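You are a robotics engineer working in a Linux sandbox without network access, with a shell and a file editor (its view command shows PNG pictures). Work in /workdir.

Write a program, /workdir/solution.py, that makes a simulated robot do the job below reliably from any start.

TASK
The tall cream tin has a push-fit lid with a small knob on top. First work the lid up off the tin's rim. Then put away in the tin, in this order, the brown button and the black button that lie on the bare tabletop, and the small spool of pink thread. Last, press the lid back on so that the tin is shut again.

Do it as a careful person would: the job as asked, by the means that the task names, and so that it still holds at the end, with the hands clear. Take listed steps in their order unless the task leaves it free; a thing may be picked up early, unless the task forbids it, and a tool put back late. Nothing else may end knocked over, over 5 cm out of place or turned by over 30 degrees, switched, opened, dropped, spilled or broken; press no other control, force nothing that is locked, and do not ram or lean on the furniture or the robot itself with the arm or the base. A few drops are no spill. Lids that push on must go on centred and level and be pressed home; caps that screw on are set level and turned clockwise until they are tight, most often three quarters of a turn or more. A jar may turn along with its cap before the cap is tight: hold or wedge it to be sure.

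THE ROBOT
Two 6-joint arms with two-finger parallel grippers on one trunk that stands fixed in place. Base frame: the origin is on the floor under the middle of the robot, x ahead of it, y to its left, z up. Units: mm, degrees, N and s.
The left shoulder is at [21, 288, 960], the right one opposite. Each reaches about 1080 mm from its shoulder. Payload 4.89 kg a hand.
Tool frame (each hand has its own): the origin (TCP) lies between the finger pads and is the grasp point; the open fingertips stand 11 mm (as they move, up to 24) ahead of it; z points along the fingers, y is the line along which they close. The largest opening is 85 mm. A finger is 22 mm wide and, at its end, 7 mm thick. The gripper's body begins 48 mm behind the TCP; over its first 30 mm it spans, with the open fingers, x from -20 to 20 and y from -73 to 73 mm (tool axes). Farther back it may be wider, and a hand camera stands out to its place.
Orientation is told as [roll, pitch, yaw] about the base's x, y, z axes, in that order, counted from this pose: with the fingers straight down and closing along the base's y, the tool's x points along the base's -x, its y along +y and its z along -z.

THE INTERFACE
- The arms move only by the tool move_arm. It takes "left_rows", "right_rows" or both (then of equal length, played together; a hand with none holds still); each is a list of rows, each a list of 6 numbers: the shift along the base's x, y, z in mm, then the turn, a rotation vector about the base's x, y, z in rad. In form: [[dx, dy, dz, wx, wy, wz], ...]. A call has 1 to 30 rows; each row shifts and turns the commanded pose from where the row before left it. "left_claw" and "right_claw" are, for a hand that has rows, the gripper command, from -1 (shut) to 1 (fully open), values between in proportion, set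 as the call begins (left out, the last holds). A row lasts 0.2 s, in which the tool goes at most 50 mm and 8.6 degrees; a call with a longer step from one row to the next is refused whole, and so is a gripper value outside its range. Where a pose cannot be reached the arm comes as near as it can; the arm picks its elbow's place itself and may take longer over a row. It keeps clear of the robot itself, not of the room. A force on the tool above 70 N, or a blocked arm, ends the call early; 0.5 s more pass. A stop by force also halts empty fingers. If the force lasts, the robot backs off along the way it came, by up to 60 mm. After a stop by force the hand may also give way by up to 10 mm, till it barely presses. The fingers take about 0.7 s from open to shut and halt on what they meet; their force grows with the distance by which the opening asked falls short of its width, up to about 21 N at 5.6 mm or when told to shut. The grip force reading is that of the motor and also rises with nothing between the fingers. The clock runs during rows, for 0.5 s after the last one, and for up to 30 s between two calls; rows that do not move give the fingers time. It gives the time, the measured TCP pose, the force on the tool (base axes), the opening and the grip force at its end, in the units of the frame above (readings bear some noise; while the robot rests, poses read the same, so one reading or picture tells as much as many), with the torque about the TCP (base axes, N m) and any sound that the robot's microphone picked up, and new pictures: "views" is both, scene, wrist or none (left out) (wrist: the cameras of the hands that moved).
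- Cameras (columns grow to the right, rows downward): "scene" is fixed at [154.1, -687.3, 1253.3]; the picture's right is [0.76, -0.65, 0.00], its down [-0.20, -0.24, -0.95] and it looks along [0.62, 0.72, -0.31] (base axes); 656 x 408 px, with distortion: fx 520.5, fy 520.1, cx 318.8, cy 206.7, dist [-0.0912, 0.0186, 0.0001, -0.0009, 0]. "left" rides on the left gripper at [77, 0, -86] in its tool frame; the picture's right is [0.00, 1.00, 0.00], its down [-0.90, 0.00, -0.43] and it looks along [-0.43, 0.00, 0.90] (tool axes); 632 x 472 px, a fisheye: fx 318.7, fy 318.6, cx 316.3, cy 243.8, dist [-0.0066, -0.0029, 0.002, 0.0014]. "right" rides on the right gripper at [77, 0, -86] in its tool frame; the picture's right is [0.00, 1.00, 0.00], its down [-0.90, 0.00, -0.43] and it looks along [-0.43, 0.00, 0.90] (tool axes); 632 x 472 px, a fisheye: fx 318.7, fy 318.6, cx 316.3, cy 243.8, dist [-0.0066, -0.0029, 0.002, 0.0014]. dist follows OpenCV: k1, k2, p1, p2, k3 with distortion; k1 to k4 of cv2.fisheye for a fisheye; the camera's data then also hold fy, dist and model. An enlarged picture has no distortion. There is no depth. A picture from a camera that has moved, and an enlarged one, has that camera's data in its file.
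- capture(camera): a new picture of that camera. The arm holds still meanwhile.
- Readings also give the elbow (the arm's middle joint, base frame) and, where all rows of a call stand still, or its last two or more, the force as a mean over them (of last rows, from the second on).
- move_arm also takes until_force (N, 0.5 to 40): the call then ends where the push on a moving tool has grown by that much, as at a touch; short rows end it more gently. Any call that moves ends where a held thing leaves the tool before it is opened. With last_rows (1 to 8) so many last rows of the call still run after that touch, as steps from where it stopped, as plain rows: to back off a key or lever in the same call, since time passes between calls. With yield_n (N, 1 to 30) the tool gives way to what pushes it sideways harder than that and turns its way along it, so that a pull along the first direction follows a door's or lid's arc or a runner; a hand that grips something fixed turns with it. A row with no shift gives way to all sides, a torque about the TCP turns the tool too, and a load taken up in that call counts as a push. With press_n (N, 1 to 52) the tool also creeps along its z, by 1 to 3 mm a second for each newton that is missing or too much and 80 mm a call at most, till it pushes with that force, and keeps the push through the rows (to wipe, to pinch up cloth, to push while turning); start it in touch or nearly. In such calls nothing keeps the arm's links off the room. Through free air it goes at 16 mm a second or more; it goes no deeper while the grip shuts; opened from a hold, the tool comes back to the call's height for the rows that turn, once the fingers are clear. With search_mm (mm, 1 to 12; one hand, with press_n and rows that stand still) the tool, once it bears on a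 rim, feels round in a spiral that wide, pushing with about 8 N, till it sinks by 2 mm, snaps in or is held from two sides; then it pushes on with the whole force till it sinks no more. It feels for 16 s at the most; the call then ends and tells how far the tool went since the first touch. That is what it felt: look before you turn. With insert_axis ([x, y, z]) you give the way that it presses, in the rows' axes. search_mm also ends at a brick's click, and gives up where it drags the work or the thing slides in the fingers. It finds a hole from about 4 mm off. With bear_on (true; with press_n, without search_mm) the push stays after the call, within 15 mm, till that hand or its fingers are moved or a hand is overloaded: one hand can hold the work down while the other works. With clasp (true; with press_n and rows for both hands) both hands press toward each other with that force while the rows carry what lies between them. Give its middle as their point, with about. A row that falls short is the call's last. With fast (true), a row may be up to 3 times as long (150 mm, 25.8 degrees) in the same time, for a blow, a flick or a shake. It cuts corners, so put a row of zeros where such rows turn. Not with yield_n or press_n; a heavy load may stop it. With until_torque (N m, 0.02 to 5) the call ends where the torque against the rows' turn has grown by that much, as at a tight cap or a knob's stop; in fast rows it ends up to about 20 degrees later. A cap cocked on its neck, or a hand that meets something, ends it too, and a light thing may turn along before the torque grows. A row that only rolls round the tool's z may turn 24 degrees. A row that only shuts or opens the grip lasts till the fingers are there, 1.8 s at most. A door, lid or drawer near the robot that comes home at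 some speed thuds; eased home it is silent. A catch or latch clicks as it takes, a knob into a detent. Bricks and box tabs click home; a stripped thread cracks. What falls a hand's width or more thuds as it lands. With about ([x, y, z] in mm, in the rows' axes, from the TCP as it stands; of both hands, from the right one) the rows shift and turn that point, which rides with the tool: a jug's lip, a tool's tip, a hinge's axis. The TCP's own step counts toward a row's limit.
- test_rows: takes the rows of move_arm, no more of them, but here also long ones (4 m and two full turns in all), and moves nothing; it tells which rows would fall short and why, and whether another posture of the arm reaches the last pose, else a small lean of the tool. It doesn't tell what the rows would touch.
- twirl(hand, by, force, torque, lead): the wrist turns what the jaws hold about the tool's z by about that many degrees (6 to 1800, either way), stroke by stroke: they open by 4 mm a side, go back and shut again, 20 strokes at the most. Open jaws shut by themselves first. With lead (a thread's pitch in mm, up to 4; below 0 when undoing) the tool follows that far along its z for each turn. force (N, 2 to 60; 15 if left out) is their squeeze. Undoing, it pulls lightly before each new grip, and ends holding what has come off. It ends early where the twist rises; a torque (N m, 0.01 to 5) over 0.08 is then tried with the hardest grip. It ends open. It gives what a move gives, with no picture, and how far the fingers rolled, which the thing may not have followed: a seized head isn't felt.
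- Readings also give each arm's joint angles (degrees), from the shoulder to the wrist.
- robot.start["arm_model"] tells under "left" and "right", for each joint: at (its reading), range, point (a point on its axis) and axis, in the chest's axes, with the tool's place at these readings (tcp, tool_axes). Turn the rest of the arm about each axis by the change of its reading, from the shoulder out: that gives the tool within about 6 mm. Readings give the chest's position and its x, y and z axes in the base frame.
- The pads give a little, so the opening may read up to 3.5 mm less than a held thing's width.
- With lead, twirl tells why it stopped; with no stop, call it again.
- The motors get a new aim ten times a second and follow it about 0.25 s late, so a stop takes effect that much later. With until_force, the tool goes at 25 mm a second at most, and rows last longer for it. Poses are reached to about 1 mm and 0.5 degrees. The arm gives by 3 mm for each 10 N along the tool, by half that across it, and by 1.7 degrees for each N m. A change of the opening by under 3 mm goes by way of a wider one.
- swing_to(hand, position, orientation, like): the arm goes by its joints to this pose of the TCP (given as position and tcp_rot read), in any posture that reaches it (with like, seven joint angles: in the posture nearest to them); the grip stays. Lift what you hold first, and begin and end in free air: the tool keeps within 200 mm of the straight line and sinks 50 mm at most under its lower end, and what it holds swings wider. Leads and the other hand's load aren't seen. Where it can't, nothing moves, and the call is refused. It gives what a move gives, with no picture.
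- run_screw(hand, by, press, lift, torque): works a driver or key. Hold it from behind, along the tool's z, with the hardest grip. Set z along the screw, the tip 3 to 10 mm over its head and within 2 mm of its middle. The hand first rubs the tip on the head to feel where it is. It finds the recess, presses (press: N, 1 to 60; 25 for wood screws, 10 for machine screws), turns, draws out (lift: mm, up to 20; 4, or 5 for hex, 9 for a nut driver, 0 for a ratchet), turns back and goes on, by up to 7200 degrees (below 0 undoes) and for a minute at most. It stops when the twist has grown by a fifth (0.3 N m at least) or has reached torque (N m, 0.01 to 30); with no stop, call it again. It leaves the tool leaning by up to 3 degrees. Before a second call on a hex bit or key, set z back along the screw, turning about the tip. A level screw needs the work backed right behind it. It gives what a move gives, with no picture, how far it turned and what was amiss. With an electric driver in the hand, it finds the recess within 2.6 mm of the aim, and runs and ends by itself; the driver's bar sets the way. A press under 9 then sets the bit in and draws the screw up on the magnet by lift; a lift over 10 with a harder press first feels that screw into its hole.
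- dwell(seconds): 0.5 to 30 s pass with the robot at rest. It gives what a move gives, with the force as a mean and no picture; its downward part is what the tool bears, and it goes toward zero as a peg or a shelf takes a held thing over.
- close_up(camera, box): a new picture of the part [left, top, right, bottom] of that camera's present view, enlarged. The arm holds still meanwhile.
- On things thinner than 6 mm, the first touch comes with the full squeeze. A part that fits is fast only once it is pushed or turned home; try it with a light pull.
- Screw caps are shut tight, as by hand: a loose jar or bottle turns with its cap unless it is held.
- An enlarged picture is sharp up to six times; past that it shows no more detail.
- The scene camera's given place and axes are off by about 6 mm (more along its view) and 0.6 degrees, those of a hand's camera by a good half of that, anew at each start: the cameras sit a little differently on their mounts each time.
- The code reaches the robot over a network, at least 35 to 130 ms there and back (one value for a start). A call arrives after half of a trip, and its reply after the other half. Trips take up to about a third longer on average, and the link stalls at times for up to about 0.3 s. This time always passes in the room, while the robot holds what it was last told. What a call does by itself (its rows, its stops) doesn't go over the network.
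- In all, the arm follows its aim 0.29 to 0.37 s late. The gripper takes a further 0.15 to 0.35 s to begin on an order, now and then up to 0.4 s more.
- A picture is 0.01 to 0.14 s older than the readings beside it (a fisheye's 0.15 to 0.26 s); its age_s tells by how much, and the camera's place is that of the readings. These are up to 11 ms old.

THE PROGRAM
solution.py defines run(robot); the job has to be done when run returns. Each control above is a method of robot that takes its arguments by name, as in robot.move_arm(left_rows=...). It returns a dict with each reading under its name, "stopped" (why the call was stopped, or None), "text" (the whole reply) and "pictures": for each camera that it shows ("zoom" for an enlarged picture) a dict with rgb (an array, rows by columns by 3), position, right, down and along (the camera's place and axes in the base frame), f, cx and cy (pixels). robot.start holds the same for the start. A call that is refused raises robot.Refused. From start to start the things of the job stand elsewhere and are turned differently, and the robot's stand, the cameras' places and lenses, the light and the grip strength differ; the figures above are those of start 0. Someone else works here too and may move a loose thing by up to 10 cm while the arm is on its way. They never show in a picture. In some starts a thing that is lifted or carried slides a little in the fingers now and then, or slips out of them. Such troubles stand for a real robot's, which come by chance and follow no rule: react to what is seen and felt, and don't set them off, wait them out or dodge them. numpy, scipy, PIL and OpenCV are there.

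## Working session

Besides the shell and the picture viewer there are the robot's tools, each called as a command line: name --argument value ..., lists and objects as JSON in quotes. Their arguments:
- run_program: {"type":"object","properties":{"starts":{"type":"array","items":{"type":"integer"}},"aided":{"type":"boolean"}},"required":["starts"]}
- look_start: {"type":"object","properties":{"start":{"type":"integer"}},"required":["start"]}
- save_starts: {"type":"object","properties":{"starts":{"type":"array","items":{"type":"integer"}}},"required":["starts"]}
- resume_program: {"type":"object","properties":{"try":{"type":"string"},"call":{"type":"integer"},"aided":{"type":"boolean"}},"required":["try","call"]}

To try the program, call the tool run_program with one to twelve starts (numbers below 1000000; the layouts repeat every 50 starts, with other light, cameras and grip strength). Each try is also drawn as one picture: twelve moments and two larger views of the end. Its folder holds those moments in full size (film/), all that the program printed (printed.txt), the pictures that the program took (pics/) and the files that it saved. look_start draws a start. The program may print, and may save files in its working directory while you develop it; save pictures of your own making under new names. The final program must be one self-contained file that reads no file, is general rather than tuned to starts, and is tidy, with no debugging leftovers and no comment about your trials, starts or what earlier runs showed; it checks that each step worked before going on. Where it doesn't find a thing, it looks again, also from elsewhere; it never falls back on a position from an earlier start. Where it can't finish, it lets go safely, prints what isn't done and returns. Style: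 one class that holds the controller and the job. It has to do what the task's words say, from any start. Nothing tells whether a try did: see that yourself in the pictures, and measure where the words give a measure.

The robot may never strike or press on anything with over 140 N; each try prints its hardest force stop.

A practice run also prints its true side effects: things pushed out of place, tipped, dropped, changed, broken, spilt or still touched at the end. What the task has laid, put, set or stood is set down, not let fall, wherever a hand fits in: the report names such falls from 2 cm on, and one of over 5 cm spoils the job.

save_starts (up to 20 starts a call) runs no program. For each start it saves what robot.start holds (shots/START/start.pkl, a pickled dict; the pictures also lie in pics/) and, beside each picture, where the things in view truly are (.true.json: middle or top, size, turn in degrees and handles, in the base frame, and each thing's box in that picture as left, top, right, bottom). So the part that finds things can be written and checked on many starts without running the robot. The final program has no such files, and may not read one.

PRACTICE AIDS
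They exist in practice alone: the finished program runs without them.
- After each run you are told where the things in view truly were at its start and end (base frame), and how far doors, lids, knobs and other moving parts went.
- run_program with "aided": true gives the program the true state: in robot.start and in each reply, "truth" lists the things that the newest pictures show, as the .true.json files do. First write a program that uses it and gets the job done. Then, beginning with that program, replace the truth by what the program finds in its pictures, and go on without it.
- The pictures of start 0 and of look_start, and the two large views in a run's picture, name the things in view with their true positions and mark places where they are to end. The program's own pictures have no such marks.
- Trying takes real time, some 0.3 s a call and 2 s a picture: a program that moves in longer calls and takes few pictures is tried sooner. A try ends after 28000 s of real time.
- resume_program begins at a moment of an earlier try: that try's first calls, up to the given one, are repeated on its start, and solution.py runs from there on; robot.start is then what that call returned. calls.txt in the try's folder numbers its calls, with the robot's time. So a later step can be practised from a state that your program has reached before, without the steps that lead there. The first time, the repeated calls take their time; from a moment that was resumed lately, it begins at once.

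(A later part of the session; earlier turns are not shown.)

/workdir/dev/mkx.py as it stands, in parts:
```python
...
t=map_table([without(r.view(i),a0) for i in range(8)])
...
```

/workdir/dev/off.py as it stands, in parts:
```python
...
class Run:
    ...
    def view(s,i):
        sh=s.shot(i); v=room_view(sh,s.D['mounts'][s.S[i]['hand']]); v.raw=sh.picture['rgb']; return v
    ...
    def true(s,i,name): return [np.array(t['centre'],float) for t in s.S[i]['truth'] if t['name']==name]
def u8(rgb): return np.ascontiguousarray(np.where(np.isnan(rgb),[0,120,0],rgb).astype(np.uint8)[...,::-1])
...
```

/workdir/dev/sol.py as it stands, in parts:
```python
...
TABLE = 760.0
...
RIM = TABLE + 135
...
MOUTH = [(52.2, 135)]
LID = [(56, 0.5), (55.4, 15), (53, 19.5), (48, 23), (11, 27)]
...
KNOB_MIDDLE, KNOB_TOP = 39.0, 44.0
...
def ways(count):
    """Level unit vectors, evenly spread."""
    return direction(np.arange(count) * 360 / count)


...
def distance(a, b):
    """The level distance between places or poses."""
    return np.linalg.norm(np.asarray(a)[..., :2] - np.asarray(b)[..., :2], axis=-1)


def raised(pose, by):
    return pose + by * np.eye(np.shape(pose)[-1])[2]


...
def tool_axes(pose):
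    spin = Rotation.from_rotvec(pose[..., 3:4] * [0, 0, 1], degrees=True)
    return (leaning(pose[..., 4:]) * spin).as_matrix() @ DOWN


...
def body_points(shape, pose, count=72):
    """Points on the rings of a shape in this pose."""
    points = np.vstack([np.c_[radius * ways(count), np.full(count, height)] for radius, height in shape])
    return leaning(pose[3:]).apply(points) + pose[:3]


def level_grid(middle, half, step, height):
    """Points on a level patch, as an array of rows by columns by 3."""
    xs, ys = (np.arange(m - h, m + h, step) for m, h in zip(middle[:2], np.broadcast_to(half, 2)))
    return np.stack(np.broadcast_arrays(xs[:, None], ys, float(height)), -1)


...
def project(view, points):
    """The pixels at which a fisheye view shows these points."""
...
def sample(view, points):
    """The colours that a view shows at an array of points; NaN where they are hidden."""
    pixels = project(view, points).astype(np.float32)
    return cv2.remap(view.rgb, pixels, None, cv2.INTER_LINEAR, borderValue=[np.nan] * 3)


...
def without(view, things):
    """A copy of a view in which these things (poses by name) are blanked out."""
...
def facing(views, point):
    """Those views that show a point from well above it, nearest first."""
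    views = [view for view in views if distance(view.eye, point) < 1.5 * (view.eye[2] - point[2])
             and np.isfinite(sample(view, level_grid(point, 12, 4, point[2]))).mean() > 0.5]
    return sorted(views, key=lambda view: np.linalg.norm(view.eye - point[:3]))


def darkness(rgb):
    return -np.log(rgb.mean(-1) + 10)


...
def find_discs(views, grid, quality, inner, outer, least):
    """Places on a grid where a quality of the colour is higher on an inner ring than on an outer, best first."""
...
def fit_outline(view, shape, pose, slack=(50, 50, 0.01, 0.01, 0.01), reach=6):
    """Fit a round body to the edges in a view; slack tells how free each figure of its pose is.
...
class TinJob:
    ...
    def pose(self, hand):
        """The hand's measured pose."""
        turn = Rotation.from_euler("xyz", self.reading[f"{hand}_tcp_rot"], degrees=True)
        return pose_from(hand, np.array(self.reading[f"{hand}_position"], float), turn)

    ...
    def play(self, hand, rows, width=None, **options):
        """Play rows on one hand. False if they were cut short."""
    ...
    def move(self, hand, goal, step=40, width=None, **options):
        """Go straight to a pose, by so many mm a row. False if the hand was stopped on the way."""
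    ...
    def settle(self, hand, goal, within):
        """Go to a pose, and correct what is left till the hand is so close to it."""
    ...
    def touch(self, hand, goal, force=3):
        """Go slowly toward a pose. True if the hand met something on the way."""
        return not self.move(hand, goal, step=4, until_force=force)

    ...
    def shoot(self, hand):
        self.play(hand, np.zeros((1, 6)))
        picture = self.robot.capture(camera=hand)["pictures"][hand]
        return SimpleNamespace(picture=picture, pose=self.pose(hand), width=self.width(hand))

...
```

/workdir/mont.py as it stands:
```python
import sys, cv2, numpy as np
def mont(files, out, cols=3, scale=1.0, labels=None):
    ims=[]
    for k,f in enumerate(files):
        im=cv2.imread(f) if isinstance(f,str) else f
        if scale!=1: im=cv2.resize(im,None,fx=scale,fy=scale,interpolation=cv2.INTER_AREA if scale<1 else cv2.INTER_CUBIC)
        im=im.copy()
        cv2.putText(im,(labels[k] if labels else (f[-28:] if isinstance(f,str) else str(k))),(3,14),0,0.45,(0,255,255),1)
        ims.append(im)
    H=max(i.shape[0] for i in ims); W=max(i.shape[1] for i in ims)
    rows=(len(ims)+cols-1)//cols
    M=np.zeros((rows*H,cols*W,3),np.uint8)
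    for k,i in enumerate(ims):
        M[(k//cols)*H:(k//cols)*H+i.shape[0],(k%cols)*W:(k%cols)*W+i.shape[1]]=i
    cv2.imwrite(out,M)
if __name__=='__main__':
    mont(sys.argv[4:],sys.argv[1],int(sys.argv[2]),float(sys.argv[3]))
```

```bash
cd /workdir; cat > dev/t20.py <<'E'
from off import *
r=Run('017_start21'); v=r.view(15); print(v.eye, r.S[15]['at'])
im=u8(v.rgb)
for p,c in [(np.r_[941.7,-142.8,760,0,0],(0,0,255)),(np.r_[905,-67,760,0,0],(0,255,0))]:
    for u in project(v,body_points(MOUTH,p)): cv2.circle(im,tuple(np.round(u).astype(int)),1,c,-1)
    print(fit_outline(v,MOUTH,p,reach=10))
cv2.imwrite('view/a.jpg',cv2.resize(im,None,fx=1.6,fy=1.6))
E
python3 dev/t20.py; sed -n '/^1[5-9][0-9] \|^20[0-9] /p' runs/017_start22/trace.txt | sed -n '/shut_tin/,$p' | cut -c1-200 | tail -42; sed -n '/^ 5[0-9] \|^ 6[0-9] /p' runs/017_start25/trace.txt | cut -c1-200
```

```text
[ 712.04  -61.77 1065.25] {'tin': array([905.29, -66.16, 760.  ,   0.  ,  -0.  ]), 'spool': array([876.62, 111.07, 781.5 ,   0.  ,   0.  ]), 'black button': array([784.37, -27.34, 760.  ,  -0.  ,   0.  ]), 'lid': array([ 926., -292.,  760.,    0.,    0.])}
(array([ 941.57, -142.88,  760.  ,   -0.  ,   -0.  ]), np.float64(0.6078431372549019))
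(array([905.07, -68.17, 760.  ,  -0.  ,   0.  ]), np.float64(0.3333333333333333))
169  263.3     plan_grasp -> {'name': 'lid', 'hand': 'right', 'pose': '[ 912.9 -352.   812.9    4.6    3.     0.2]', 'width': 21, 'tilt': 3.0, 'cost': 7.2}
173  267.4       spot #28x1 tin MISS [[909.0, -178.0, 827.0]]
173  267.4       spot #28x1 lid [ 913.6 -352.3  760.     0.     0. ] err [-0.4 -0.3] tz 782.0 tilt 0
173  267.4     close_on [{'name': 'lid', 'hand': 'right', 'pose': '[ 912.9 -352.   812.9    4.6    3.     0.2]', 'width': 21, 'tilt': 3.0, 'cost': 7.2}]
174  268.9        . r [ -0.1   0.9 -19.5] [ 912.3 -351.2  839.1    4.4    3.1    0.3] w 48.3 F [0.3, 0.2, -0.9] T [0.02, 0.03, -0.01]  
175  269.9        . r [ 0.6 -1.2 -0.2] [ 913.  -352.   838.5    4.9    2.8    0.1] w 48.3 F [0.8, 0.1, 0.9] T [0.0, 0.03, -0.01]  
176  272.0        . r [ -0.1  -0.4 -25.6] [ 913.7 -352.4  812.7    4.3    2.8    0.1] w 48.3 F [-0.1, -0.4, -0.1] T [0.01, 0.0, -0.03]  
177  274.2        . r [0. 0. 0.] [ 913.7 -352.4  812.8    4.3    2.9    0.1] w 20.8 F [0.02, -0.14, -0.01] T [0.02, 0.02, -0.02]  
177  274.2   seat_lid 
178  276.6      . r [  0.    0.  153.1] [ 913.7 -352.9  965.4    4.3    2.9    0.1] w 20.8 F [0.3, 0.0, -0.1] T [-0.01, -0.03, 0.0]  
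179  278.1      . r [ 6.7 66.6  0.5] [ 920.  -286.2  966.    16.1    3.2    1.1] w 20.8 F [0.1, 0.5, -1.1] T [0.0, 0.0, 0.02]  
180  279.1      . r [0. 0. 0.] [ 920.4 -286.4  965.8   16.1    3.2    1.1] w 20.8 F [0.13, 0.5, -0.85] T [0.01, -0.01, -0.04]  
181  279.1      spot #29x1 tin [ 909.  -175.4  760.     0.     0. ] err [0.  2.6] tz 827.0 tilt 0
182  281.3      . r [-11.5 110.3  -5.9] [ 907.8 -174.2  959.8   16.     2.9    0.8] w 20.8 F [0.1, -0.2, -0.8] T [0.02, -0.01, 0.02]  
183  282.2      . r [ 1.1 -1.9 -9.9] [ 908.9 -176.5  949.9   16.     2.9    0.9] w 20.8 F [-0.4, 0.4, -0.7] T [0.0, -0.04, -0.05]  
184  283.5      . r [  0.    0.4 -14. ] [ 910.  -176.6  947.5   16.     2.8    0.8] w 20.8 F [-0.3, 0.7, -0.5] T [-0.03, 0.03, -0.01] stopped in row 3 (right hand): the force 
185  284.5      . r [0. 0. 5.] [ 909.5 -177.3  951.5   16.5    2.8    0.8] w 20.8 F [-0.6, 0.0, -0.9] T [-0.02, -0.03, 0.0]  
186  285.4      . r [ 0.8  1.2 -1.6] [ 910.6 -175.7  950.8   16.     2.8    0.8] w 20.8 F [0.1, 0.5, -0.5] T [-0.01, 0.02, -0.03]  
187  286.7      . r [ -0.3  -0.4 -14.9] [ 910.6 -175.9  947.1   16.     2.7    0.8] w 20.8 F [0.6, -1.2, -0.8] T [-0.02, 0.01, 0.04] stopped in row 3 (right hand): the force 
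188  287.7      . r [0. 0. 5.] [ 910.7 -175.9  952.2   16.     2.8    0.8] w 20.8 F [0.1, -0.9, -0.8] T [-0.03, -0.02, -0.01]  
189  288.7      . r [-1.1  1.  -2.3] [ 909.2 -174.6  950.2   16.     2.8    0.8] w 20.8 F [-0.2, 0.0, -1.0] T [-0.01, -0.01, -0.01]  
190  289.9      . r [  0.4  -0.3 -14.3] [ 909.8 -174.9  947.7   16.1    2.8    0.8] w 20.8 F [0.6, 0.1, -0.3] T [0.01, -0.03, 0.01] stopped in row 3 (right hand): the force 
191  290.8      . r [0. 0. 5.] [ 909.5 -174.8  952.4   16.     2.8    0.8] w 20.8 F [0.8, -0.4, -0.5] T [0.02, -0.01, 0.0]  
192  292.0      . r [-1.3 -0.1 -2.5] [ 908.6 -174.8  950.3   16.     2.8    0.8] w 20.8 F [-0.6, -0.2, -1.1] T [-0.01, 0.0, -0.02]  
193  293.1      . r [ -0.4  -0.1 -14.4] [ 907.9 -175.6  947.9   16.1    2.9    0.8] w 20.8 F [-0.2, -0.4, -0.2] T [-0.03, -0.04, -0.01] stopped in row 3 (right hand): the force 
194  294.1      . r [0. 0. 5.] [ 908.6 -176.1  952.7   16.4    2.8    0.8] w 20.8 F [-0.1, 0.1, -1.6] T [0.0, -0.02, 0.03]  
195  295.1      . r [-1.1  0.  -2.8] [ 907.6 -175.6  950.2   16.     3.2    1.2] w 20.8 F [-0.1, -0.4, -0.2] T [-0.02, 0.01, 0.03]  
196  296.3      . r [ -0.1  -0.5 -14.3] [ 907.6 -175.7  947.7   16.     3.1    1. ] w 20.8 F [-0.1, -0.1, 0.9] T [0.0, -0.02, 0.0] stopped in row 3 (right hand): the force 
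197  297.3      . r [0. 0. 5.] [ 907.2 -176.1  953.    16.     2.8    0.7] w 20.8 F [-0.1, 0.5, -0.7] T [-0.02, 0.03, 0.03]  
198  298.3      . r [ 1.  -1.2 -3.1] [ 908.1 -176.8  949.8   16.     2.8    0.7] w 20.8 F [-0.1, -0.4, 0.3] T [0.01, 0.03, 0.0]  
199  299.4      . r [  0.1  -0.5 -13.9] [ 908.2 -177.1  947.4   16.     2.9    0.7] w 20.8 F [-0.6, 0.0, 1.1] T [-0.02, 0.03, -0.03] stopped in row 3 (right hand): the force 
200  300.4      . r [0. 0. 5.] [ 908.3 -176.7  953.    16.     2.9    0.6] w 20.8 F [-0.8, 0.4, -0.6] T [-0.02, 0.01, 0.01]  
201  301.4      . r [ 1.3 -0.6 -3.1] [ 908.5 -176.9  950.5   16.5    3.2    1.1] w 20.8 F [-0.4, 0.5, -0.4] T [0.03, -0.01, 0.0]  
202  302.4      . r [ 1.1 -0.4 -0.6] [ 909.8 -177.   949.5   16.     2.5    1. ] w 20.8 F [-0.3, 0.4, -0.6] T [0.01, 0.02, 0.01]  
203  303.5      . r [ -0.2  -0.3 -13.6] [ 910.1 -177.1  948.9   16.     2.8    0.8] w 20.8 F [-0.2, 0.3, -0.9] T [0.03, -0.02, -0.02] stopped in row 3 (right hand): the force 
204  304.5      . r [0. 0. 5.] [ 910.  -177.5  952.7   16.     2.8    0.9] w 20.8 F [-0.1, 0.7, -0.7] T [0.01, 0.03, 0.03]  
204  304.5   seat_lid -> False
204  304.5   set_down 
204  304.5    plan_set_down -> ['[ 914. -352.  760.]', '[ 913.3 -352.1  812.9    4.6    3.     0.2]']
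209  313.9   fetch ['lid']
209  313.9    pick_up ['lid', 300]
209  313.9     plan_grasp -> {'name': 'lid', 'hand': 'right', 'pose': '[ 913.3 -352.1  812.9    4.6    3.     0.2]', 'width': 21, 'tilt': 3.0, 'cost': 7.2}
 52   72.5       spot #11x1 spool [857.   51.3 781.5   0.   -0. ] err [3.  0.3] tz 781.0 tilt 0
 52   72.5       spot #11x1 brown button [706.3 102.2 760.   -0.   -0. ] err [0.3 0.2] tz 762.0 tilt 0
 52   72.5       spot #11x1 black button [723.  -49.7 760.   -0.   -0. ] err [1.  0.3] tz 762.0 tilt 0
 52   72.5     plan_grasp -> {'name': 'brown button', 'hand': 'left', 'pose': '[706.3 102.2 784.2 -26.2   0.   -0. ]', 'width': 22, 'tilt': 0.0, 'cost': 4.4}
 56   76.8       spot #12x1 spool unseen [[854.0, 51.0, 781.0]]
 56   76.8       spot #12x1 brown button [705.9 102.3 760.   -0.   -0. ] err [-0.1  0.3] tz 762.0 tilt 0
 56   76.8       spot #12x1 black button [722.6 -50.  760.   -0.    0. ] err [0.6 0. ] tz 762.0 tilt 0
 56   76.8     close_on [{'name': 'brown button', 'hand': 'left', 'pose': '[706.3 102.2 784.2 -26.2   0.   -0. ]', 'width': 22, 'tilt': 0.0, 'cost': 4.4}]
 57   78.3        . l [  2.1  -0.2 -37. ] [707.6 103.2 792.4 -26.1  -0.    0.1] w 39.6 F [-0.7, -0.4, -0.6] T [-0.03, 0.0, -0.01]  
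 58   79.2        . l [-1.7 -0.9 -0.2] [705.7 102.8 792.4 -26.1  -0.1  -0.4] w 39.6 F [0.0, -0.4, 0.3] T [-0.03, -0.02, 0.01]  
 59   80.8        . l [  0.2  -0.5 -14.2] [707.8 102.3 782.6 -26.6  -0.    0.1] w 39.6 F [0.2, 0.5, 0.4] T [0.0, 0.02, 0.01] stopped in row 4 (left hand): the force  
 60   81.8        . l [0.  0.  1.9] [706.9 102.7 785.2 -26.6   0.    0.1] w 39.6 F [-1.1, 0.7, -0.2] T [-0.01, -0.01, 0.01]  
 61   83.8        . l [0. 0. 0.] [706.8 102.3 787.4 -26.6   0.    0.1] w 0.0 F [-0.51, 0.0, 3.61] T [0.03, 0.04, 0.01]  
 62   86.1        . l [0. 0. 0.] [706.8 102.3 787.6 -26.6   0.    0.1] w 40.0 F [0.07, -0.13, 0.25] T [0.01, -0.01, 0.01]  
 62   86.1     close_on -> False
 62   86.1     plan_grasp -> {'name': 'brown button', 'hand': 'left', 'pose': '[705.9 102.3 784.2 -26.2   0.   -0. ]', 'width': 22, 'tilt': 0.0, 'cost': 4.4}
 66   90.2       spot #13x1 spool [856.5  51.8 781.5   0.    0. ] err [2.5 0.8] tz 781.0 tilt 0
 66   90.2       spot #13x1 brown button [709.9 107.2 760.    0.   -0. ] err [0.9 0.2] tz 762.0 tilt 0
 66   90.2       spot #13x1 black button [723.2 -49.3 760.   -0.   -0. ] err [1.2 0.7] tz 762.0 tilt 0
 66   90.2     plan_grasp -> {'name': 'brown button', 'hand': 'left', 'pose': '[709.9 107.2 784.2 -25.7   0.   -0. ]', 'width': 22, 'tilt': 0.0, 'cost': 4.4}
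```

View /workdir/view/a.jpg

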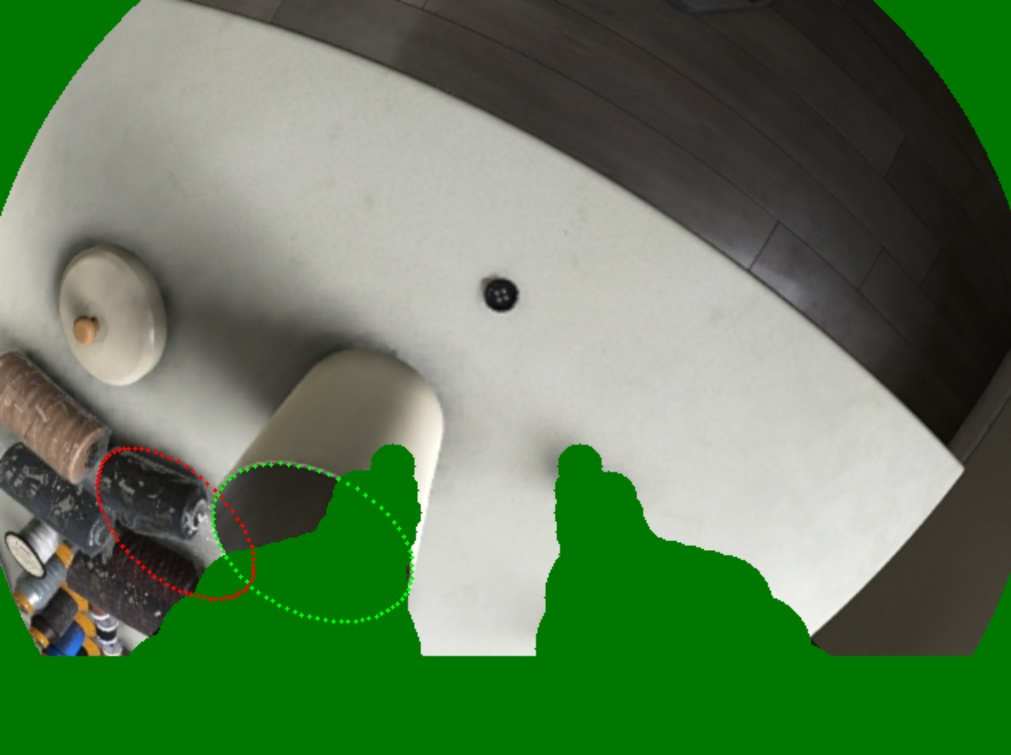

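```bash
cd /workdir; cat > dev/t21.py <<'E'
from off import *
from multiprocessing import Pool
def work(name):
    r=Run(name); out=[]
    for i,s in enumerate(r.S):
        T=r.true(i,'button tin'); L=r.true(i,'lid')
        if not T or 'tin' not in s['at'] or (L and L[0][2]>890 and distance(L[0],T[0])<60): continue
        v=r.view(i); tin=np.r_[T[0][:2],TABLE,0,0]
        if distance(v.eye,tin)>330: continue
        kind='free'
        if s['load'] and s['load']['name']=='lid':
            ld=s['load']; ex=np.r_[raised(s['pose'][:3]+tool_axes(s['pose'])@ld['offset'],-KNOB_MIDDLE),0,0]
            lid,_=fit_outline(v,LID,ex,slack=(3,3,6,1.5,1.5)); v=without(v,{'lid':lid}); kind='seat'
        elif s['load']: kind='load'
        elif distance(v.eye,tin)<20: kind='above'
        for place in find_discs([v],level_grid(tin,185,2.5,RIM),darkness,46,60,.1):
            if not facing([v],place): continue
            p,sh=fit_outline(v,MOUTH,np.r_[place[:2],TABLE,0,0],reach=10)
            if sh<.45: continue
            rings=np.array([body_points([(q,135)],p,144) for q in (24,32,39,46)])
            d=darkness(sample(v,rings)); st=abs(np.diff(d)); plain=np.mean(st[np.isfinite(st)]<.04)
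            e=p[:2]-tin[:2]; u=(tin[:2]-v.eye[:2]); dd=np.linalg.norm(u); u/=dd
            out.append((name,i,kind,e,e@u,e@[-u[1],u[0]],dd,sh,plain,np.isfinite(d).mean(), (lid[:2]-L[0][:2]) if kind=='seat' and L else None))
    return out
if __name__=='__main__':
    names=[p.split('/')[1] for q in sys.argv[1:] for p in sorted(glob.glob(f'runs/{q}*/log.pkl'))]
    O=sum(Pool(2).map(work,names),[]); pickle.dump(O,open('dev/o21.pkl','wb'))
    for o in O:
        if np.linalg.norm(o[3])>5: print('false',o[:3],o[3],np.round(o[6:10],2))
    for k in ('free','load','above','seat'):
        A=np.array([o[4:10] for o in O if o[2]==k and np.linalg.norm(o[3])<=5]); print(k,len(A)); print(np.percentile(A,[0,5,50,95,100],axis=0))
    for o in O:
        if o[2]=='seat' and np.linalg.norm(o[3])<=5: print(o[:2],o[3],np.round(o[4:10],2),o[10])
E
time python3 dev/t21.py 013 014 017
```

```text
false ('013_start0', 29, 'free') [-34.29 -45.71] [21.71  0.47  0.63  0.9 ]
false ('013_start0', 29, 'free') [-183.88   90.15] [21.71  0.49  0.74  1.  ]
false ('013_start0', 35, 'seat') [-113.48  100.85] [126.87   0.45   0.72   0.75]
false ('013_start0', 41, 'seat') [-114.1   102.64] [125.34   0.51   0.74   0.8 ]
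false ('013_start7', 13, 'free') [-67.18  64.98] [325.78   0.48   0.72   0.66]
false ('013_start7', 21, 'seat') [-143.3   -65.31] [127.68   0.47   0.7    0.54]
false ('013_start8', 21, 'free') [ -5.86 -65.54] [133.5    0.59   0.6    0.59]
false ('014_start1', 12, 'free') [102.48   9.92] [211.05   0.47   0.42   0.97]
false ('014_start1', 12, 'free') [109.36  45.76] [211.05   0.51   0.42   1.  ]
false ('014_start1', 12, 'free') [120.37  29.88] [211.05   0.49   0.37   0.97]
false ('014_start1', 12, 'free') [-50.11 -29.19] [211.05   0.5    0.74   0.74]
false ('014_start1', 17, 'above') [150.86 -11.  ] [1.65 0.46 0.33 1.  ]
false ('014_start1', 17, 'above') [154.78 -43.77] [1.65 0.47 0.32 1.  ]
false ('014_start1', 17, 'above') [150.07 -74.82] [1.65 0.49 0.37 0.99]
false ('014_start1', 20, 'free') [-34.49 -67.59] [181.81   0.48   0.76   0.82]
false ('014_start1', 23, 'above') [180.46   0.79] [0.55 0.46 0.35 1.  ]
false ('014_start1', 23, 'above') [-169.68  -34.98] [0.55 0.47 0.74 1.  ]
false ('014_start1', 26, 'free') [85.51 33.93] [190.26   0.47   0.37   0.97]
false ('014_start1', 29, 'above') [149.68 -74.33] [1.42 0.49 0.36 0.99]
false ('014_start10', 12, 'free') [72.6  -2.07] [164.1    0.48   0.43   0.65]
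false ('014_start10', 15, 'above') [156.77 -59.5 ] [3.73 0.54 0.28 1.  ]
false ('014_start10', 19, 'above') [179.29 -73.57] [4.5  0.49 0.24 1.  ]
false ('014_start10', 19, 'above') [ -22.9  -100.72] [4.5  0.5  0.77 0.94]
false ('014_start10', 24, 'free') [ 97.57 123.62] [208.37   0.5    0.58   0.64]
false ('014_start10', 26, 'load') [ 116.28 -146.17] [78.62  0.49  0.41  1.  ]
false ('014_start10', 26, 'load') [117.55 -93.23] [78.62  0.48  0.41  0.61]
false ('014_start10', 26, 'load') [-46.44 -93.09] [78.62  0.47  0.73  1.  ]
false ('014_start10', 27, 'above') [161.22 -35.47] [5.39 0.51 0.33 1.  ]
false ('014_start10', 27, 'above') [171.3  -61.09] [5.39 0.51 0.23 1.  ]
false ('014_start10', 27, 'above') [ -23.85 -101.8 ] [5.39 0.45 0.78 0.94]
false ('014_start11', 12, 'load') [ 101.3  -153.22] [73.79  0.49  0.38  1.  ]
false ('014_start11', 13, 'above') [156.63 -51.25] [3.29 0.57 0.3  1.  ]
false ('014_start11', 23, 'above') [157.24 -51.59] [4.38 0.51 0.32 1.  ]
false ('014_start11', 23, 'above') [-137.44  -17.35] [4.38 0.46 0.62 1.  ]
false ('014_start12', 14, 'load') [ 64.75 -42.38] [80.5   0.51  0.34  0.55]
false ('014_start12', 15, 'above') [129.49 -69.15] [10.95  0.54  0.27  0.82]
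false ('014_start12', 15, 'above') [115.93 -78.15] [10.95  0.48  0.27  0.76]
false ('014_start12', 15, 'above') [123.65 -37.21] [10.95  0.54  0.28  1.  ]
false ('014_start12', 18, 'free') [-36.24 -68.46] [197.19   0.57   0.62   0.75]
false ('014_start12', 18, 'free') [-86.66 -43.16] [197.19   0.5    0.65   0.89]
false ('014_start12', 24, 'free') [-40.77 -64.96] [194.85   0.45   0.63   0.83]
false ('014_start12', 26, 'load') [ 71.64 -44.19] [80.73  0.61  0.39  0.65]
false ('014_start12', 26, 'load') [  77.   -148.04] [80.73  0.46  0.41  1.  ]
false ('014_start12', 27, 'above') [159.68  18.05] [9.74 0.47 0.29 1.  ]
false ('014_start12', 27, 'above') [130.19 -69.52] [9.74 0.52 0.25 0.82]
false ('014_start12', 28, 'free') [  81.55 -194.62] [212.44   0.52   0.3    0.58]
false ('014_start13', 13, 'above') [135.24 -77.72] [9.48 0.5  0.3  1.  ]
false ('014_start13', 13, 'above') [129.69 -71.15] [9.48 0.49 0.33 1.  ]
false ('014_start13', 14, 'free') [115.35 -11.79] [178.12   0.5    0.36   0.64]
false ('014_start13', 18, 'free') [74.75 42.97] [163.56   0.53   0.53   0.62]
false ('014_start13', 21, 'free') [112.06 -73.27] [145.89   0.49   0.37   0.82]
false ('014_start13', 21, 'free') [125.57 -52.38] [145.89   0.46   0.3    0.98]
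false ('014_start13', 25, 'above') [138.23 -69.23] [10.85  0.48  0.38  0.85]
false ('014_start13', 25, 'above') [168.77  -2.37] [10.85  0.46  0.27  1.  ]
false ('014_start14', 14, 'load') [  70.17 -120.4 ] [84.83  0.48  0.41  1.  ]
false ('014_start14', 15, 'above') [183.77 -20.41] [9.28 0.46 0.22 1.  ]
false ('014_start14', 15, 'above') [168.91 -50.21] [9.28 0.49 0.3  1.  ]
false ('014_start14', 15, 'above') [118.34  64.47] [9.28 0.59 0.45 0.68]
false ('014_start14', 18, 'load') [  71.07 -121.56] [83.15  0.56  0.4   1.  ]
false ('014_start14', 18, 'load') [ 57.11 -32.89] [83.15  0.47  0.42  0.56]
false ('014_start14', 19, 'above') [184.29 -20.18] [8.97 0.5  0.21 1.  ]
false ('014_start14', 19, 'above') [148.93 -23.91] [8.97 0.46 0.34 1.  ]
false ('014_start14', 19, 'above') [189.09 -50.34] [8.97 0.53 0.32 1.  ]
false ('014_start14', 19, 'above') [117.98  64.55] [8.97 0.51 0.45 0.71]
false ('014_start14', 22, 'load') [  69.13 -129.66] [89.17  0.5   0.44  1.  ]
false ('014_start14', 23, 'above') [152.42 -23.67] [7.99 0.46 0.29 1.  ]
false ('014_start14', 23, 'above') [117.6   71.39] [7.99 0.59 0.46 0.61]
false ('014_start14', 23, 'above') [168.82 -49.28] [7.99 0.46 0.3  1.  ]
false ('014_start14', 24, 'free') [  88.99 -128.67] [192.72   0.49   0.38   0.66]
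false ('014_start15', 12, 'load') [-53.07 -90.61] [79.14  0.57  0.74  1.  ]
false ('014_start15', 12, 'load') [-138.03   36.27] [79.14  0.56  0.69  0.79]
false ('014_start15', 13, 'above') [-51.42 -91.27] [3.46 0.45 0.74 0.94]
false ('014_start15', 17, 'above') [-17.74 -45.  ] [2.46 0.55 0.56 0.58]
false ('014_start15', 21, 'above') [-16.8  -38.61] [3.52 0.49 0.52 0.63]
false ('014_start15', 22, 'free') [-143.35   47.4 ] [237.12   0.45   0.76   0.66]
false ('014_start15', 22, 'free') [ -90.65 -162.03] [237.12   0.47   0.73   1.  ]
false ('014_start15', 24, 'seat') [-116.    -46.84] [149.85   0.51   0.71   0.99]
false ('014_start2', 16, 'load') [-130.76   27.5 ] [74.86  0.51  0.76  0.55]
false ('014_start2', 22, 'load') [-132.66   36.8 ] [76.47  0.51  0.79  0.62]
false ('014_start2', 26, 'seat') [-130.16  -69.52] [146.36   0.5    0.76   0.66]
false ('014_start4', 12, 'load') [43.74 19.07] [87.25  0.45  0.57  0.8 ]
false ('014_start4', 13, 'above') [170.63 -55.75] [15.55  0.51  0.25  1.  ]
false ('014_start4', 13, 'above') [111.71 -90.57] [15.55  0.46  0.28  0.9 ]
false ('014_start4', 13, 'above') [181.58   7.51] [15.55  0.46  0.29  1.  ]
false ('014_start4', 17, 'above') [  91.19 -106.25] [15.8   0.46  0.32  0.61]
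false ('014_start4', 20, 'load') [119.15  56.77] [93.05  0.49  0.36  0.81]
false ('014_start4', 21, 'above') [  91.87 -105.89] [15.58  0.51  0.3   0.6 ]
false ('014_start4', 21, 'above') [163.65   9.84] [15.58  0.53  0.31  1.  ]
false ('014_start4', 21, 'above') [109.76 -58.41] [15.58  0.46  0.38  1.  ]
false ('014_start5', 22, 'above') [151.11 -55.97] [1.51 0.46 0.82 1.  ]
false ('014_start5', 33, 'free') [152.93  78.12] [164.98   0.46   0.49   0.98]
false ('014_start5', 37, 'free') [149.77  78.15] [166.84   0.45   0.5    0.98]
false ('014_start5', 43, 'free') [167.4  119.27] [161.82   0.45   0.37   0.61]
false ('014_start5', 45, 'free') [149.83  78.21] [165.72   0.49   0.48   0.97]
false ('014_start6', 15, 'free') [152.52 -55.29] [38.54  0.55  0.28  0.98]
false ('014_start6', 15, 'free') [171.01  37.56] [38.54  0.46  0.27  1.  ]
false ('014_start6', 28, 'load') [-33.49 -98.28] [109.68   0.47   0.52   0.89]
false ('014_start9', 10, 'free') [59.18 94.35] [276.26   0.47   0.26   0.83]
false ('014_start9', 12, 'free') [162.32  81.57] [215.42   0.51   0.42   0.98]
false ('014_start9', 13, 'free') [183.07  67.79] [83.75  0.49  0.24  1.  ]
false ('014_start9', 13, 'free') [118.53  30.82] [83.75  0.56  0.34  0.96]
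false ('014_start9', 14, 'free') [70.47 77.12] [151.21   0.6    0.46   0.95]
false ('014_start9', 14, 'free') [74.43 38.  ] [151.21   0.47   0.36   1.  ]
false ('014_start9', 17, 'above') [162.39 -63.95] [4.32 0.54 0.37 1.  ]
false ('014_start9', 17, 'above') [-170.14  -27.71] [4.32 0.51 0.71 1.  ]
false ('014_start9', 17, 'above') [183.45 -12.48] [4.32 0.46 0.32 1.  ]
false ('014_start9', 17, 'above') [121.72  25.75] [4.32 0.46 0.27 1.  ]
false ('014_start9', 18, 'free') [-70.66 -14.27] [230.35   0.5    0.58   0.61]
false ('014_start9', 20, 'load') [ 76.37 -71.72] [75.84  0.49  0.38  0.58]
false ('014_start9', 21, 'above') [162.23 -63.37] [2.48 0.54 0.36 1.  ]
false ('014_start9', 21, 'above') [-170.02  -25.97] [2.48 0.51 0.69 1.  ]
false ('014_start9', 21, 'above') [120.92  26.27] [2.48 0.51 0.29 1.  ]
false ('014_start9', 22, 'free') [46.21 77.2 ] [234.66   0.5    0.38   0.68]
false ('014_start9', 22, 'free') [ 23.8  164.28] [234.66   0.46   0.58   1.  ]
false ('014_start9', 22, 'free') [23.05 52.99] [234.66   0.45   0.51   0.66]
false ('014_start9', 24, 'free') [113.19  72.32] [225.58   0.54   0.37   0.94]
false ('014_start9', 24, 'free') [147.2   86.63] [225.58   0.54   0.35   0.72]
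false ('014_start9', 25, 'free') [100.15  26.49] [89.84  0.49  0.32  0.97]
false ('014_start9', 25, 'free') [36.15  9.16] [89.84  0.46  0.49  0.57]
false ('014_start9', 26, 'free') [151.26 117.86] [236.3    0.51   0.3    1.  ]
false ('014_start9', 28, 'load') [  3.24 -78.76] [76.52  0.46  0.51  1.  ]
false ('014_start9', 29, 'above') [161.61 -63.02] [2.79 0.54 0.38 1.  ]
false ('014_start9', 29, 'above') [-169.93  -28.13] [2.79 0.45 0.72 1.  ]
false ('017_start16', 10, 'above') [118.67 -97.24] [7.84 0.46 0.47 0.66]
false ('017_start16', 10, 'above') [184.99 -73.54] [7.84 0.46 0.43 1.  ]
false ('017_start16', 10, 'above') [132.4  -48.79] [7.84 0.56 0.35 1.  ]
false ('017_start16', 10, 'above') [119.9 -50.1] [7.84 0.5  0.42 1.  ]
false ('017_start16', 13, 'free') [75.71 69.98] [197.16   0.61   0.42   0.78]
false ('017_start16', 15, 'load') [ 90.55 -79.77] [78.66  0.47  0.49  0.64]
false ('017_start16', 23, 'free') [75.85 68.98] [194.41   0.6    0.39   0.69]
false ('017_start16', 25, 'load') [ 92.63 -85.24] [83.7   0.46  0.5   0.7 ]
false ('017_start16', 26, 'above') [120.77 -20.55] [7.69 0.49 0.43 1.  ]
false ('017_start16', 26, 'above') [145.79 -12.58] [7.69 0.47 0.33 1.  ]
false ('017_start17', 12, 'free') [167.32 -30.51] [24.32  0.51  0.32  1.  ]
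false ('017_start17', 12, 'free') [ 88.82 -73.96] [24.32  0.47  0.53  0.8 ]
false ('017_start17', 24, 'free') [138.   -77.25] [22.66  0.48  0.35  1.  ]
false ('017_start17', 24, 'free') [176.82 -65.3 ] [22.66  0.46  0.31  1.  ]
false ('017_start17', 24, 'free') [ 83.08 -70.12] [22.66  0.56  0.52  0.8 ]
false ('017_start18', 14, 'above') [154.82  -7.72] [3.82 0.51 0.4  1.  ]
false ('017_start18', 18, 'above') [153.9   -8.33] [3.34 0.46 0.4  1.  ]
false ('017_start18', 22, 'above') [154.34  -8.  ] [3.29 0.5  0.41 1.  ]
false ('017_start19', 10, 'above') [-143.26    6.74] [3.64 0.53 0.68 1.  ]
false ('017_start19', 10, 'above') [-182.7 -104.5] [3.64 0.46 0.85 1.  ]
false ('017_start19', 16, 'above') [-119.97   45.98] [4.61 0.59 0.64 0.79]
false ('017_start19', 17, 'free') [-64.19 -36.07] [182.51   0.55   0.69   0.88]
false ('017_start19', 20, 'above') [150.5  -25.55] [3.8  0.5  0.46 1.  ]
false ('017_start19', 26, 'above') [147.82 -23.83] [4.44 0.49 0.46 1.  ]
false ('017_start19', 26, 'above') [-143.45    5.07] [4.44 0.46 0.67 1.  ]
false ('017_start20', 10, 'above') [-96.9   38.15] [7.54 0.61 0.56 0.62]
false ('017_start20', 10, 'above') [177.61 -70.87] [7.54 0.46 0.44 1.  ]
false ('017_start20', 13, 'load') [-131.81   30.72] [73.77  0.45  0.68  0.61]
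false ('017_start20', 14, 'above') [178.26 -45.61] [5.42 0.5  0.4  1.  ]
false ('017_start20', 14, 'above') [-98.06  36.25] [5.42 0.49 0.53 0.66]
false ('017_start20', 14, 'above') [174.46   8.53] [5.42 0.6  0.4  1.  ]
false ('017_start20', 14, 'above') [-139.36  -16.4 ] [5.42 0.6  0.71 1.  ]
false ('017_start20', 18, 'above') [170.35 -42.27] [16.    0.54  0.38  1.  ]
false ('017_start20', 18, 'above') [-106.24   85.28] [16.    0.49  0.74  0.98]
false ('017_start20', 22, 'above') [-22.05 -20.02] [15.34  0.46  0.51  0.77]
false ('017_start20', 22, 'above') [-105.02   68.84] [15.34  0.52  0.63  0.94]
false ('017_start20', 23, 'free') [-128.81 -105.36] [189.36   0.51   0.74   0.51]
false ('017_start20', 25, 'seat') [-127.57  -76.77] [141.01   0.5    0.73   0.6 ]
false ('017_start20', 25, 'seat') [-127.    -46.25] [141.01   0.49   0.72   0.8 ]
false ('017_start21', 10, 'above') [182.48  -2.99] [4.6  0.47 0.26 1.  ]
false ('017_start21', 10, 'above') [123.56 -67.17] [4.6  0.48 0.36 0.89]
false ('017_start21', 14, 'above') [158.15 -10.71] [4.52 0.47 0.26 1.  ]
false ('017_start21', 14, 'above') [123.38 -66.4 ] [4.52 0.45 0.34 0.88]
false ('017_start21', 14, 'above') [169.49   8.9 ] [4.52 0.5  0.33 1.  ]
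false ('017_start21', 15, 'free') [ 36.91 -75.31] [193.03   0.61   0.33   0.85]
false ('017_start21', 21, 'above') [153.79  -5.99] [16.96  0.47  0.29  1.  ]
false ('017_start21', 21, 'above') [ 107.58 -107.33] [16.96  0.51  0.33  0.78]
false ('017_start21', 27, 'above') [  86.88 -121.83] [16.86  0.47  0.39  0.85]
false ('017_start22', 10, 'above') [166.75 -68.74] [7.83 0.49 0.36 1.  ]
false ('017_start22', 10, 'above') [-168.15  -23.59] [7.83 0.57 0.71 1.  ]
false ('017_start22', 10, 'above') [123.25  23.54] [7.83 0.49 0.25 1.  ]
false ('017_start22', 10, 'above') [122.8  -83.25] [7.83 0.54 0.41 0.86]
false ('017_start22', 13, 'load') [-22.66 -82.28] [85.01  0.51  0.6   1.  ]
false ('017_start22', 14, 'above') [122.95 -74.38] [9.66 0.47 0.42 0.94]
false ('017_start22', 14, 'above') [185.33  -3.4 ] [9.66 0.51 0.28 1.  ]
false ('017_start22', 17, 'free') [36.82 96.31] [274.28   0.47   0.45   1.  ]
false ('017_start22', 19, 'load') [-19.74 -29.86] [85.07  0.52  0.58  0.97]
false ('017_start22', 19, 'load') [  48.3  -103.51] [85.07  0.52  0.52  1.  ]
false ('017_start22', 20, 'above') [166.79 -67.59] [10.58  0.53  0.37  1.  ]
false ('017_start22', 20, 'above') [-167.72  -14.43] [10.58  0.5   0.66  1.  ]
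false ('017_start22', 20, 'above') [123.88 -73.89] [10.58  0.54  0.44  0.94]
false ('017_start22', 20, 'above') [123.25  24.92] [10.58  0.56  0.26  1.  ]
false ('017_start22', 20, 'above') [101.31 -71.48] [10.58  0.48  0.39  0.89]
false ('017_start22', 25, 'load') [-16.26 -54.51] [87.12  0.48  0.53  1.  ]
false ('017_start22', 25, 'load') [ 71.05 -90.82] [87.12  0.47  0.44  0.93]
false ('017_start22', 26, 'above') [167.64 -68.95] [7.74 0.51 0.36 1.  ]
false ('017_start22', 26, 'above') [-168.26  -22.88] [7.74 0.49 0.69 1.  ]
false ('017_start22', 26, 'above') [124.28  23.58] [7.74 0.49 0.28 1.  ]
false ('017_start22', 26, 'above') [122.93 -79.35] [7.74 0.5  0.39 0.91]
false ('017_start23', 10, 'above') [122.25 -44.05] [2.37 0.46 0.36 1.  ]
false ('017_start23', 10, 'above') [175.26 -33.69] [2.37 0.47 0.31 1.  ]
false ('017_start23', 13, 'load') [  80.37 -109.79] [76.42  0.54  0.45  0.98]
false ('017_start23', 14, 'above') [129.96 -78.88] [2.58 0.48 0.35 0.78]
false ('017_start23', 18, 'free') [184.09  -2.62] [21.    0.49  0.25  1.  ]
false ('017_start23', 18, 'free') [168.54 -31.12] [21.    0.47  0.32  1.  ]
false ('017_start23', 22, 'free') [184.27  -1.57] [20.1   0.47  0.24  1.  ]
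false ('017_start23', 22, 'free') [122.65 -40.57] [20.1   0.56  0.3   1.  ]
false ('017_start23', 22, 'free') [122.68  -6.21] [20.1   0.47  0.32  1.  ]
false ('017_start23', 22, 'free') [168.43 -32.78] [20.1   0.47  0.3   1.  ]
false ('017_start24', 23, 'free') [147.94  -4.27] [159.67   0.49   0.29   0.86]
false ('017_start25', 10, 'above') [-25.09  36.5 ] [4.01 0.51 0.7  0.68]
false ('017_start25', 15, 'free') [-103.23  111.79] [23.4   0.47  0.76  0.73]
false ('017_start25', 17, 'free') [-131.13  160.8 ] [113.52   0.49   0.72   1.  ]
false ('017_start25', 20, 'load') [-129.86   12.94] [81.61  0.6   0.68  0.62]
false ('017_start25', 20, 'load') [-128.86   60.4 ] [81.61  0.57  0.7   0.9 ]
false ('017_start25', 25, 'free') [-101.58  111.67] [20.47  0.57  0.73  0.73]
false ('017_start25', 29, 'above') [-100.05  122.84] [19.94  0.56  0.73  0.69]
false ('017_start25', 30, 'free') [ -24.82 -129.8 ] [138.45   0.51   0.71   0.51]
false ('017_start25', 32, 'seat') [-122.05  -18.18] [139.12   0.5    0.76   1.  ]
false ('017_start26', 14, 'above') [136.97 -60.95] [3.19 0.47 0.48 1.  ]
false ('017_start26', 14, 'above') [-133.85    5.19] [3.19 0.51 0.7  1.  ]
false ('017_start26', 18, 'above') [-133.16    6.18] [4.09 0.51 0.7  1.  ]
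false ('017_start26', 22, 'above') [163.92   4.26] [2.84 0.47 0.33 1.  ]
false ('017_start26', 22, 'above') [141.54 -62.72] [2.84 0.47 0.47 1.  ]
false ('017_start27', 10, 'above') [177.14 -10.36] [2.44 0.47 0.27 1.  ]
false ('017_start27', 14, 'above') [175.01  -9.67] [5.73 0.45 0.26 1.  ]
false ('017_start27', 14, 'above') [102.99 -47.01] [5.73 0.46 0.36 1.  ]
false ('017_start27', 14, 'above') [169.16 -80.92] [5.73 0.56 0.42 1.  ]
false ('017_start27', 15, 'free') [101.02  23.2 ] [199.42   0.57   0.4    0.97]
false ('017_start27', 15, 'free') [133.86  11.18] [199.42   0.49   0.44   0.64]
false ('017_start27', 16, 'free') [ 116.97 -137.53] [202.92   0.49   0.41   0.98]
false ('017_start27', 16, 'free') [ 117.67 -152.9 ] [202.92   0.47   0.35   1.  ]
false ('017_start27', 19, 'load') [ 76.   -73.98] [75.15  0.45  0.41  0.61]
false ('017_start27', 20, 'above') [176.84  -8.34] [2.87 0.47 0.32 1.  ]
false ('017_start27', 23, 'free') [100.86 171.92] [282.28   0.45   0.4    1.  ]
false ('017_start27', 25, 'load') [ 130.68 -115.89] [75.25  0.45  0.52  0.61]
false ('017_start27', 26, 'above') [175.37 -10.3 ] [2.56 0.47 0.28 1.  ]
false ('017_start27', 26, 'above') [103.55 -53.05] [2.56 0.47 0.35 1.  ]
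free 69
[[ -1.5   -1.67  20.1    0.69   0.73   0.56]
 [ -0.72  -1.43  21.37   0.72   0.82   0.74]
 [  0.67  -0.14 190.26   0.89   0.91   1.  ]
 [  2.76   1.56 241.89   1.     0.99   1.  ]
 [  4.34   1.92 248.84   1.     1.     1.  ]]
load 85
[[ -1.16  -1.02  72.57   0.65   0.59   0.73]
 [ -0.86  -0.47  74.83   0.72   0.63   0.74]
 [ -0.1    0.11  79.94   0.89   0.71   0.84]
 [  0.66   0.96  99.96   0.98   0.83   1.  ]
 [  0.95   2.   134.12   1.     0.97   1.  ]]
above 74
[[-1.45 -1.37  0.45  0.87  0.73  1.  ]
 [-1.11 -1.1   1.28  0.88  0.83  1.  ]
 [-0.04  0.19  4.21  0.98  0.93  1.  ]
 [ 0.87  1.17 15.87  1.    0.98  1.  ]
 [ 1.34  1.55 19.94  1.    0.98  1.  ]]
seat 30
[[ -0.48  -0.73 125.02   0.78   0.84   0.64]
 [ -0.28  -0.39 125.41   0.85   0.85   0.65]
 [  0.56   0.78 147.28   0.96   0.92   0.93]
 [  2.34   1.75 163.35   1.     0.97   0.95]
 [  3.02   2.56 174.2    1.     0.99   0.96]]
('013_start0', 35) [-0.9   0.47] [ -0.2    1.   126.87   0.93   0.87   0.64] [-0.54  1.65]
('013_start0', 38) [-1.    0.84] [  0.03   1.31 125.02   0.96   0.87   0.68] [0.38 0.45]
('013_start0', 41) [-0.95  1.03] [  0.22   1.38 125.34   0.91   0.87   0.65] [-0.76  0.66]
('013_start3', 25) [-0.88  0.02] [ -0.48  -0.73 147.26   0.83   0.95   0.66] [-0.35  0.27]
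('013_start7', 21) [0.38 0.27] [  0.45  -0.15 127.68   1.     0.86   0.68] [ 0.62 -0.29]
('013_start8', 23) [ 0.56 -0.08] [  0.35  -0.45 125.5    1.     0.89   0.65] [-0.12  0.07]
('014_start1', 32) [-1.02  1.85] [  1.19   1.74 147.78   1.     0.91   0.92] [-0.03  0.34]
('014_start10', 30) [0.19 3.24] [  3.02   1.19 149.38   1.     0.92   0.94] [0.17 0.99]
('014_start11', 26) [0.31 1.17] [  1.2    0.12 143.52   1.     0.84   0.94] [0.55 0.84]
('014_start12', 30) [-0.36  0.53] [  0.37   0.52 149.72   0.96   0.86   0.92] [-0.39  0.19]
('014_start13', 28) [-0.96  2.76] [  2.34   1.76 153.78   1.     0.94   0.94] [-0.45  0.16]
('014_start14', 26) [0.37 0.43] [  0.56  -0.11 155.36   0.95   0.97   0.93] [0.59 0.27]
('014_start15', 24) [0.36 0.56] [  0.64  -0.16 149.85   1.     0.92   0.93] [ 0.15 -0.02]
('014_start2', 26) [-0.25  0.8 ] [  0.56   0.63 146.36   1.     0.97   0.9 ] [-0.4   1.69]
('014_start4', 24) [-0.52  1.38] [  1.13   0.95 155.57   0.89   0.9    0.94] [-0.65  0.53]
('014_start6', 32) [-0.8   0.85] [  0.37   1.11 174.2    0.93   0.97   0.91] [ 0.04 -0.21]
('014_start9', 32) [0.68 0.72] [  0.94  -0.31 144.98   0.78   0.9    0.94] [ 0.13 -0.03]
('017_start16', 29) [0.08 1.15] [  1.07   0.42 149.73   1.     0.95   0.92] [-0.31  0.57]
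('017_start17', 27) [-0.23  1.06] [  0.12   1.08 165.65   0.91   0.96   0.94] [-0.39 -0.15]
('017_start18', 25) [0.61 0.38] [  0.66  -0.27 144.89   0.91   0.94   0.95] [0.6  0.17]
('017_start19', 29) [-0.31 -0.13] [ -0.28   0.2  142.87   1.     0.88   0.96] [-0.83  0.18]
('017_start20', 25) [-0.37  0.53] [  0.33   0.56 141.01   0.98   0.92   0.94] [-0.02  1.6 ]
('017_start21', 30) [-1.95  1.82] [  0.74   2.56 160.54   0.95   0.99   0.94] [-0.39  0.17]
('017_start22', 29) [0.06 2.56] [  2.27   1.19 152.12   0.88   0.85   0.92] [-0.17  0.49]
('017_start22', 32) [0.   2.68] [  2.34   1.3  152.48   0.89   0.85   0.94] [-0.66  0.36]
('017_start23', 25) [-0.68  1.04] [  0.74   1.   148.12   0.97   0.95   0.93] [-0.11  0.72]
('017_start24', 25) [-0.93  0.29] [ -0.28   0.93 146.61   0.96   0.95   0.93] [-0.84 -0.1 ]
('017_start25', 32) [-0.07 -0.  ] [ -0.04   0.06 139.12   0.89   0.85   0.91] [-0.14  0.29]
('017_start26', 25) [-1.02  0.28] [ -0.25   1.03 144.97   1.     0.91   0.94] [0.35 0.52]
('017_start27', 29) [-0.13  0.93] [  0.78   0.53 147.3    0.97   0.95   0.94] [0.09 0.78]
real	0m21.657s
user	0m38.362s
sys	0m2.611s
```

```bash
cd /workdir; grep -n "lid fit" -A8 runs/017_start22/trace.txt | tail -9 | cut -c1-190; grep -n "capture" runs/017_start22/calls.txt | sed -n 30,31p
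cat > dev/x3.py <<'E'

def go(self):
    hand = 'right'; p = self.pose(hand); base = np.r_[908.4, -178.2, 945.9, 16., 2.9, .8]
    self.move(hand, raised(base, 14), step=20)
    for r in (4, 2.8, 1.8):
        for w in ways(6):
            aim = np.r_[base[:2] + r * w, base[2:]]
            self.settle(hand, raised(aim, 4), .5); a = self.pose(hand)
            self.touch(hand, raised(aim, -8), force=2); b = self.pose(hand)
            msg = ''
            if b[2] > base[2] - 4:
                self.move(hand, raised(b, -1.2)); self.play(hand, np.zeros((3, 6)))
                F = np.array(self.reading['right_mean force']); T = np.array(self.reading['right_torque'])
                msg = f"F {F} T {T.tolist()} cp {np.array([-T[1], T[0]]) * 1000 / F[2]} z {self.pose(hand)[2]:.1f}"
            print(r, np.round(w, 1), 'start', a[:2] - base[:2], 'stop', b[:3] - base[:3], msg)
            self.move(hand, raised(self.pose(hand), base[2] + 6 - self.pose(hand)[2]))
        self.shoot(hand); print([(t['name'], t['centre'], t['tilt']) for t in self.truth if t['name'] in ('lid', 'button tin')], self.pose(hand))
E
python3 dev/mkx.py 017_start22 29 dev/x3.py
```

```text
201:      lid fit [-0.1  0.5  1.  -1.4 -0.1] 0.89 at [ 921.3 -286.6  912.3] [([922.0, -287.0, 932.0], 0)]
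202-225  333.7      spot #32x1 tin [ 910.  -175.3  760.     0.    -0. ] err [-0.   2.7] tz 827.0 tilt 0
203-226  335.9      . r [-11.4 111.2  -3.3] [ 908.3 -176.7  963.4   16.1    2.9    0.7] w 20.6 F [0.0, -0.3, -0.8] T [0.0, 0.04, 0.0]  
204-227  336.8      . r [  1.    0.6 -12.5] [ 909.4 -175.2  950.3   16.1    3.     1. ] w 20.6 F [-0.3, 0.2, -0.1] T [-0.02, -0.02, -0.02]  
205-228  337.8      . r [-0.1 -0.9  0.6] [ 909.2 -176.7  951.    16.1    2.7    0.8] w 20.6 F [0.2, -0.3, -1.3] T [0.02, 0.0, -0.01]  
206-229  338.8      . r [ 0.1  0.6 -0.1] [ 909.2 -176.6  950.7   16.1    2.7    0.7] w 20.6 F [0.1, -0.1, 0.2] T [-0.01, -0.01, 0.02]  
207-230  339.8      . r [0.1 0.5 0.2] [ 910.2 -176.1  950.7   16.1    3.1    1.1] w 20.6 F [-0.5, 0.4, -0.8] T [-0.01, 0.01, -0.01]  
208-231  340.7      . r [-0.9  0.   0.2] [ 909.  -175.3  950.4   16.1    2.7    0.8] w 20.6 F [0.2, -0.7, -0.4] T [-0.01, 0.04, 0.0]  
209-232  341.8      . r [ 0.3 -0.8  0.5] [ 909.7 -176.4  951.6   16.1    3.1    1.1] w 20.6 F [-0.1, -0.9, -0.9] T [0.0, 0.03, -0.01]  
181:181 279.2 s capture
213:213 318.0 s capture
```

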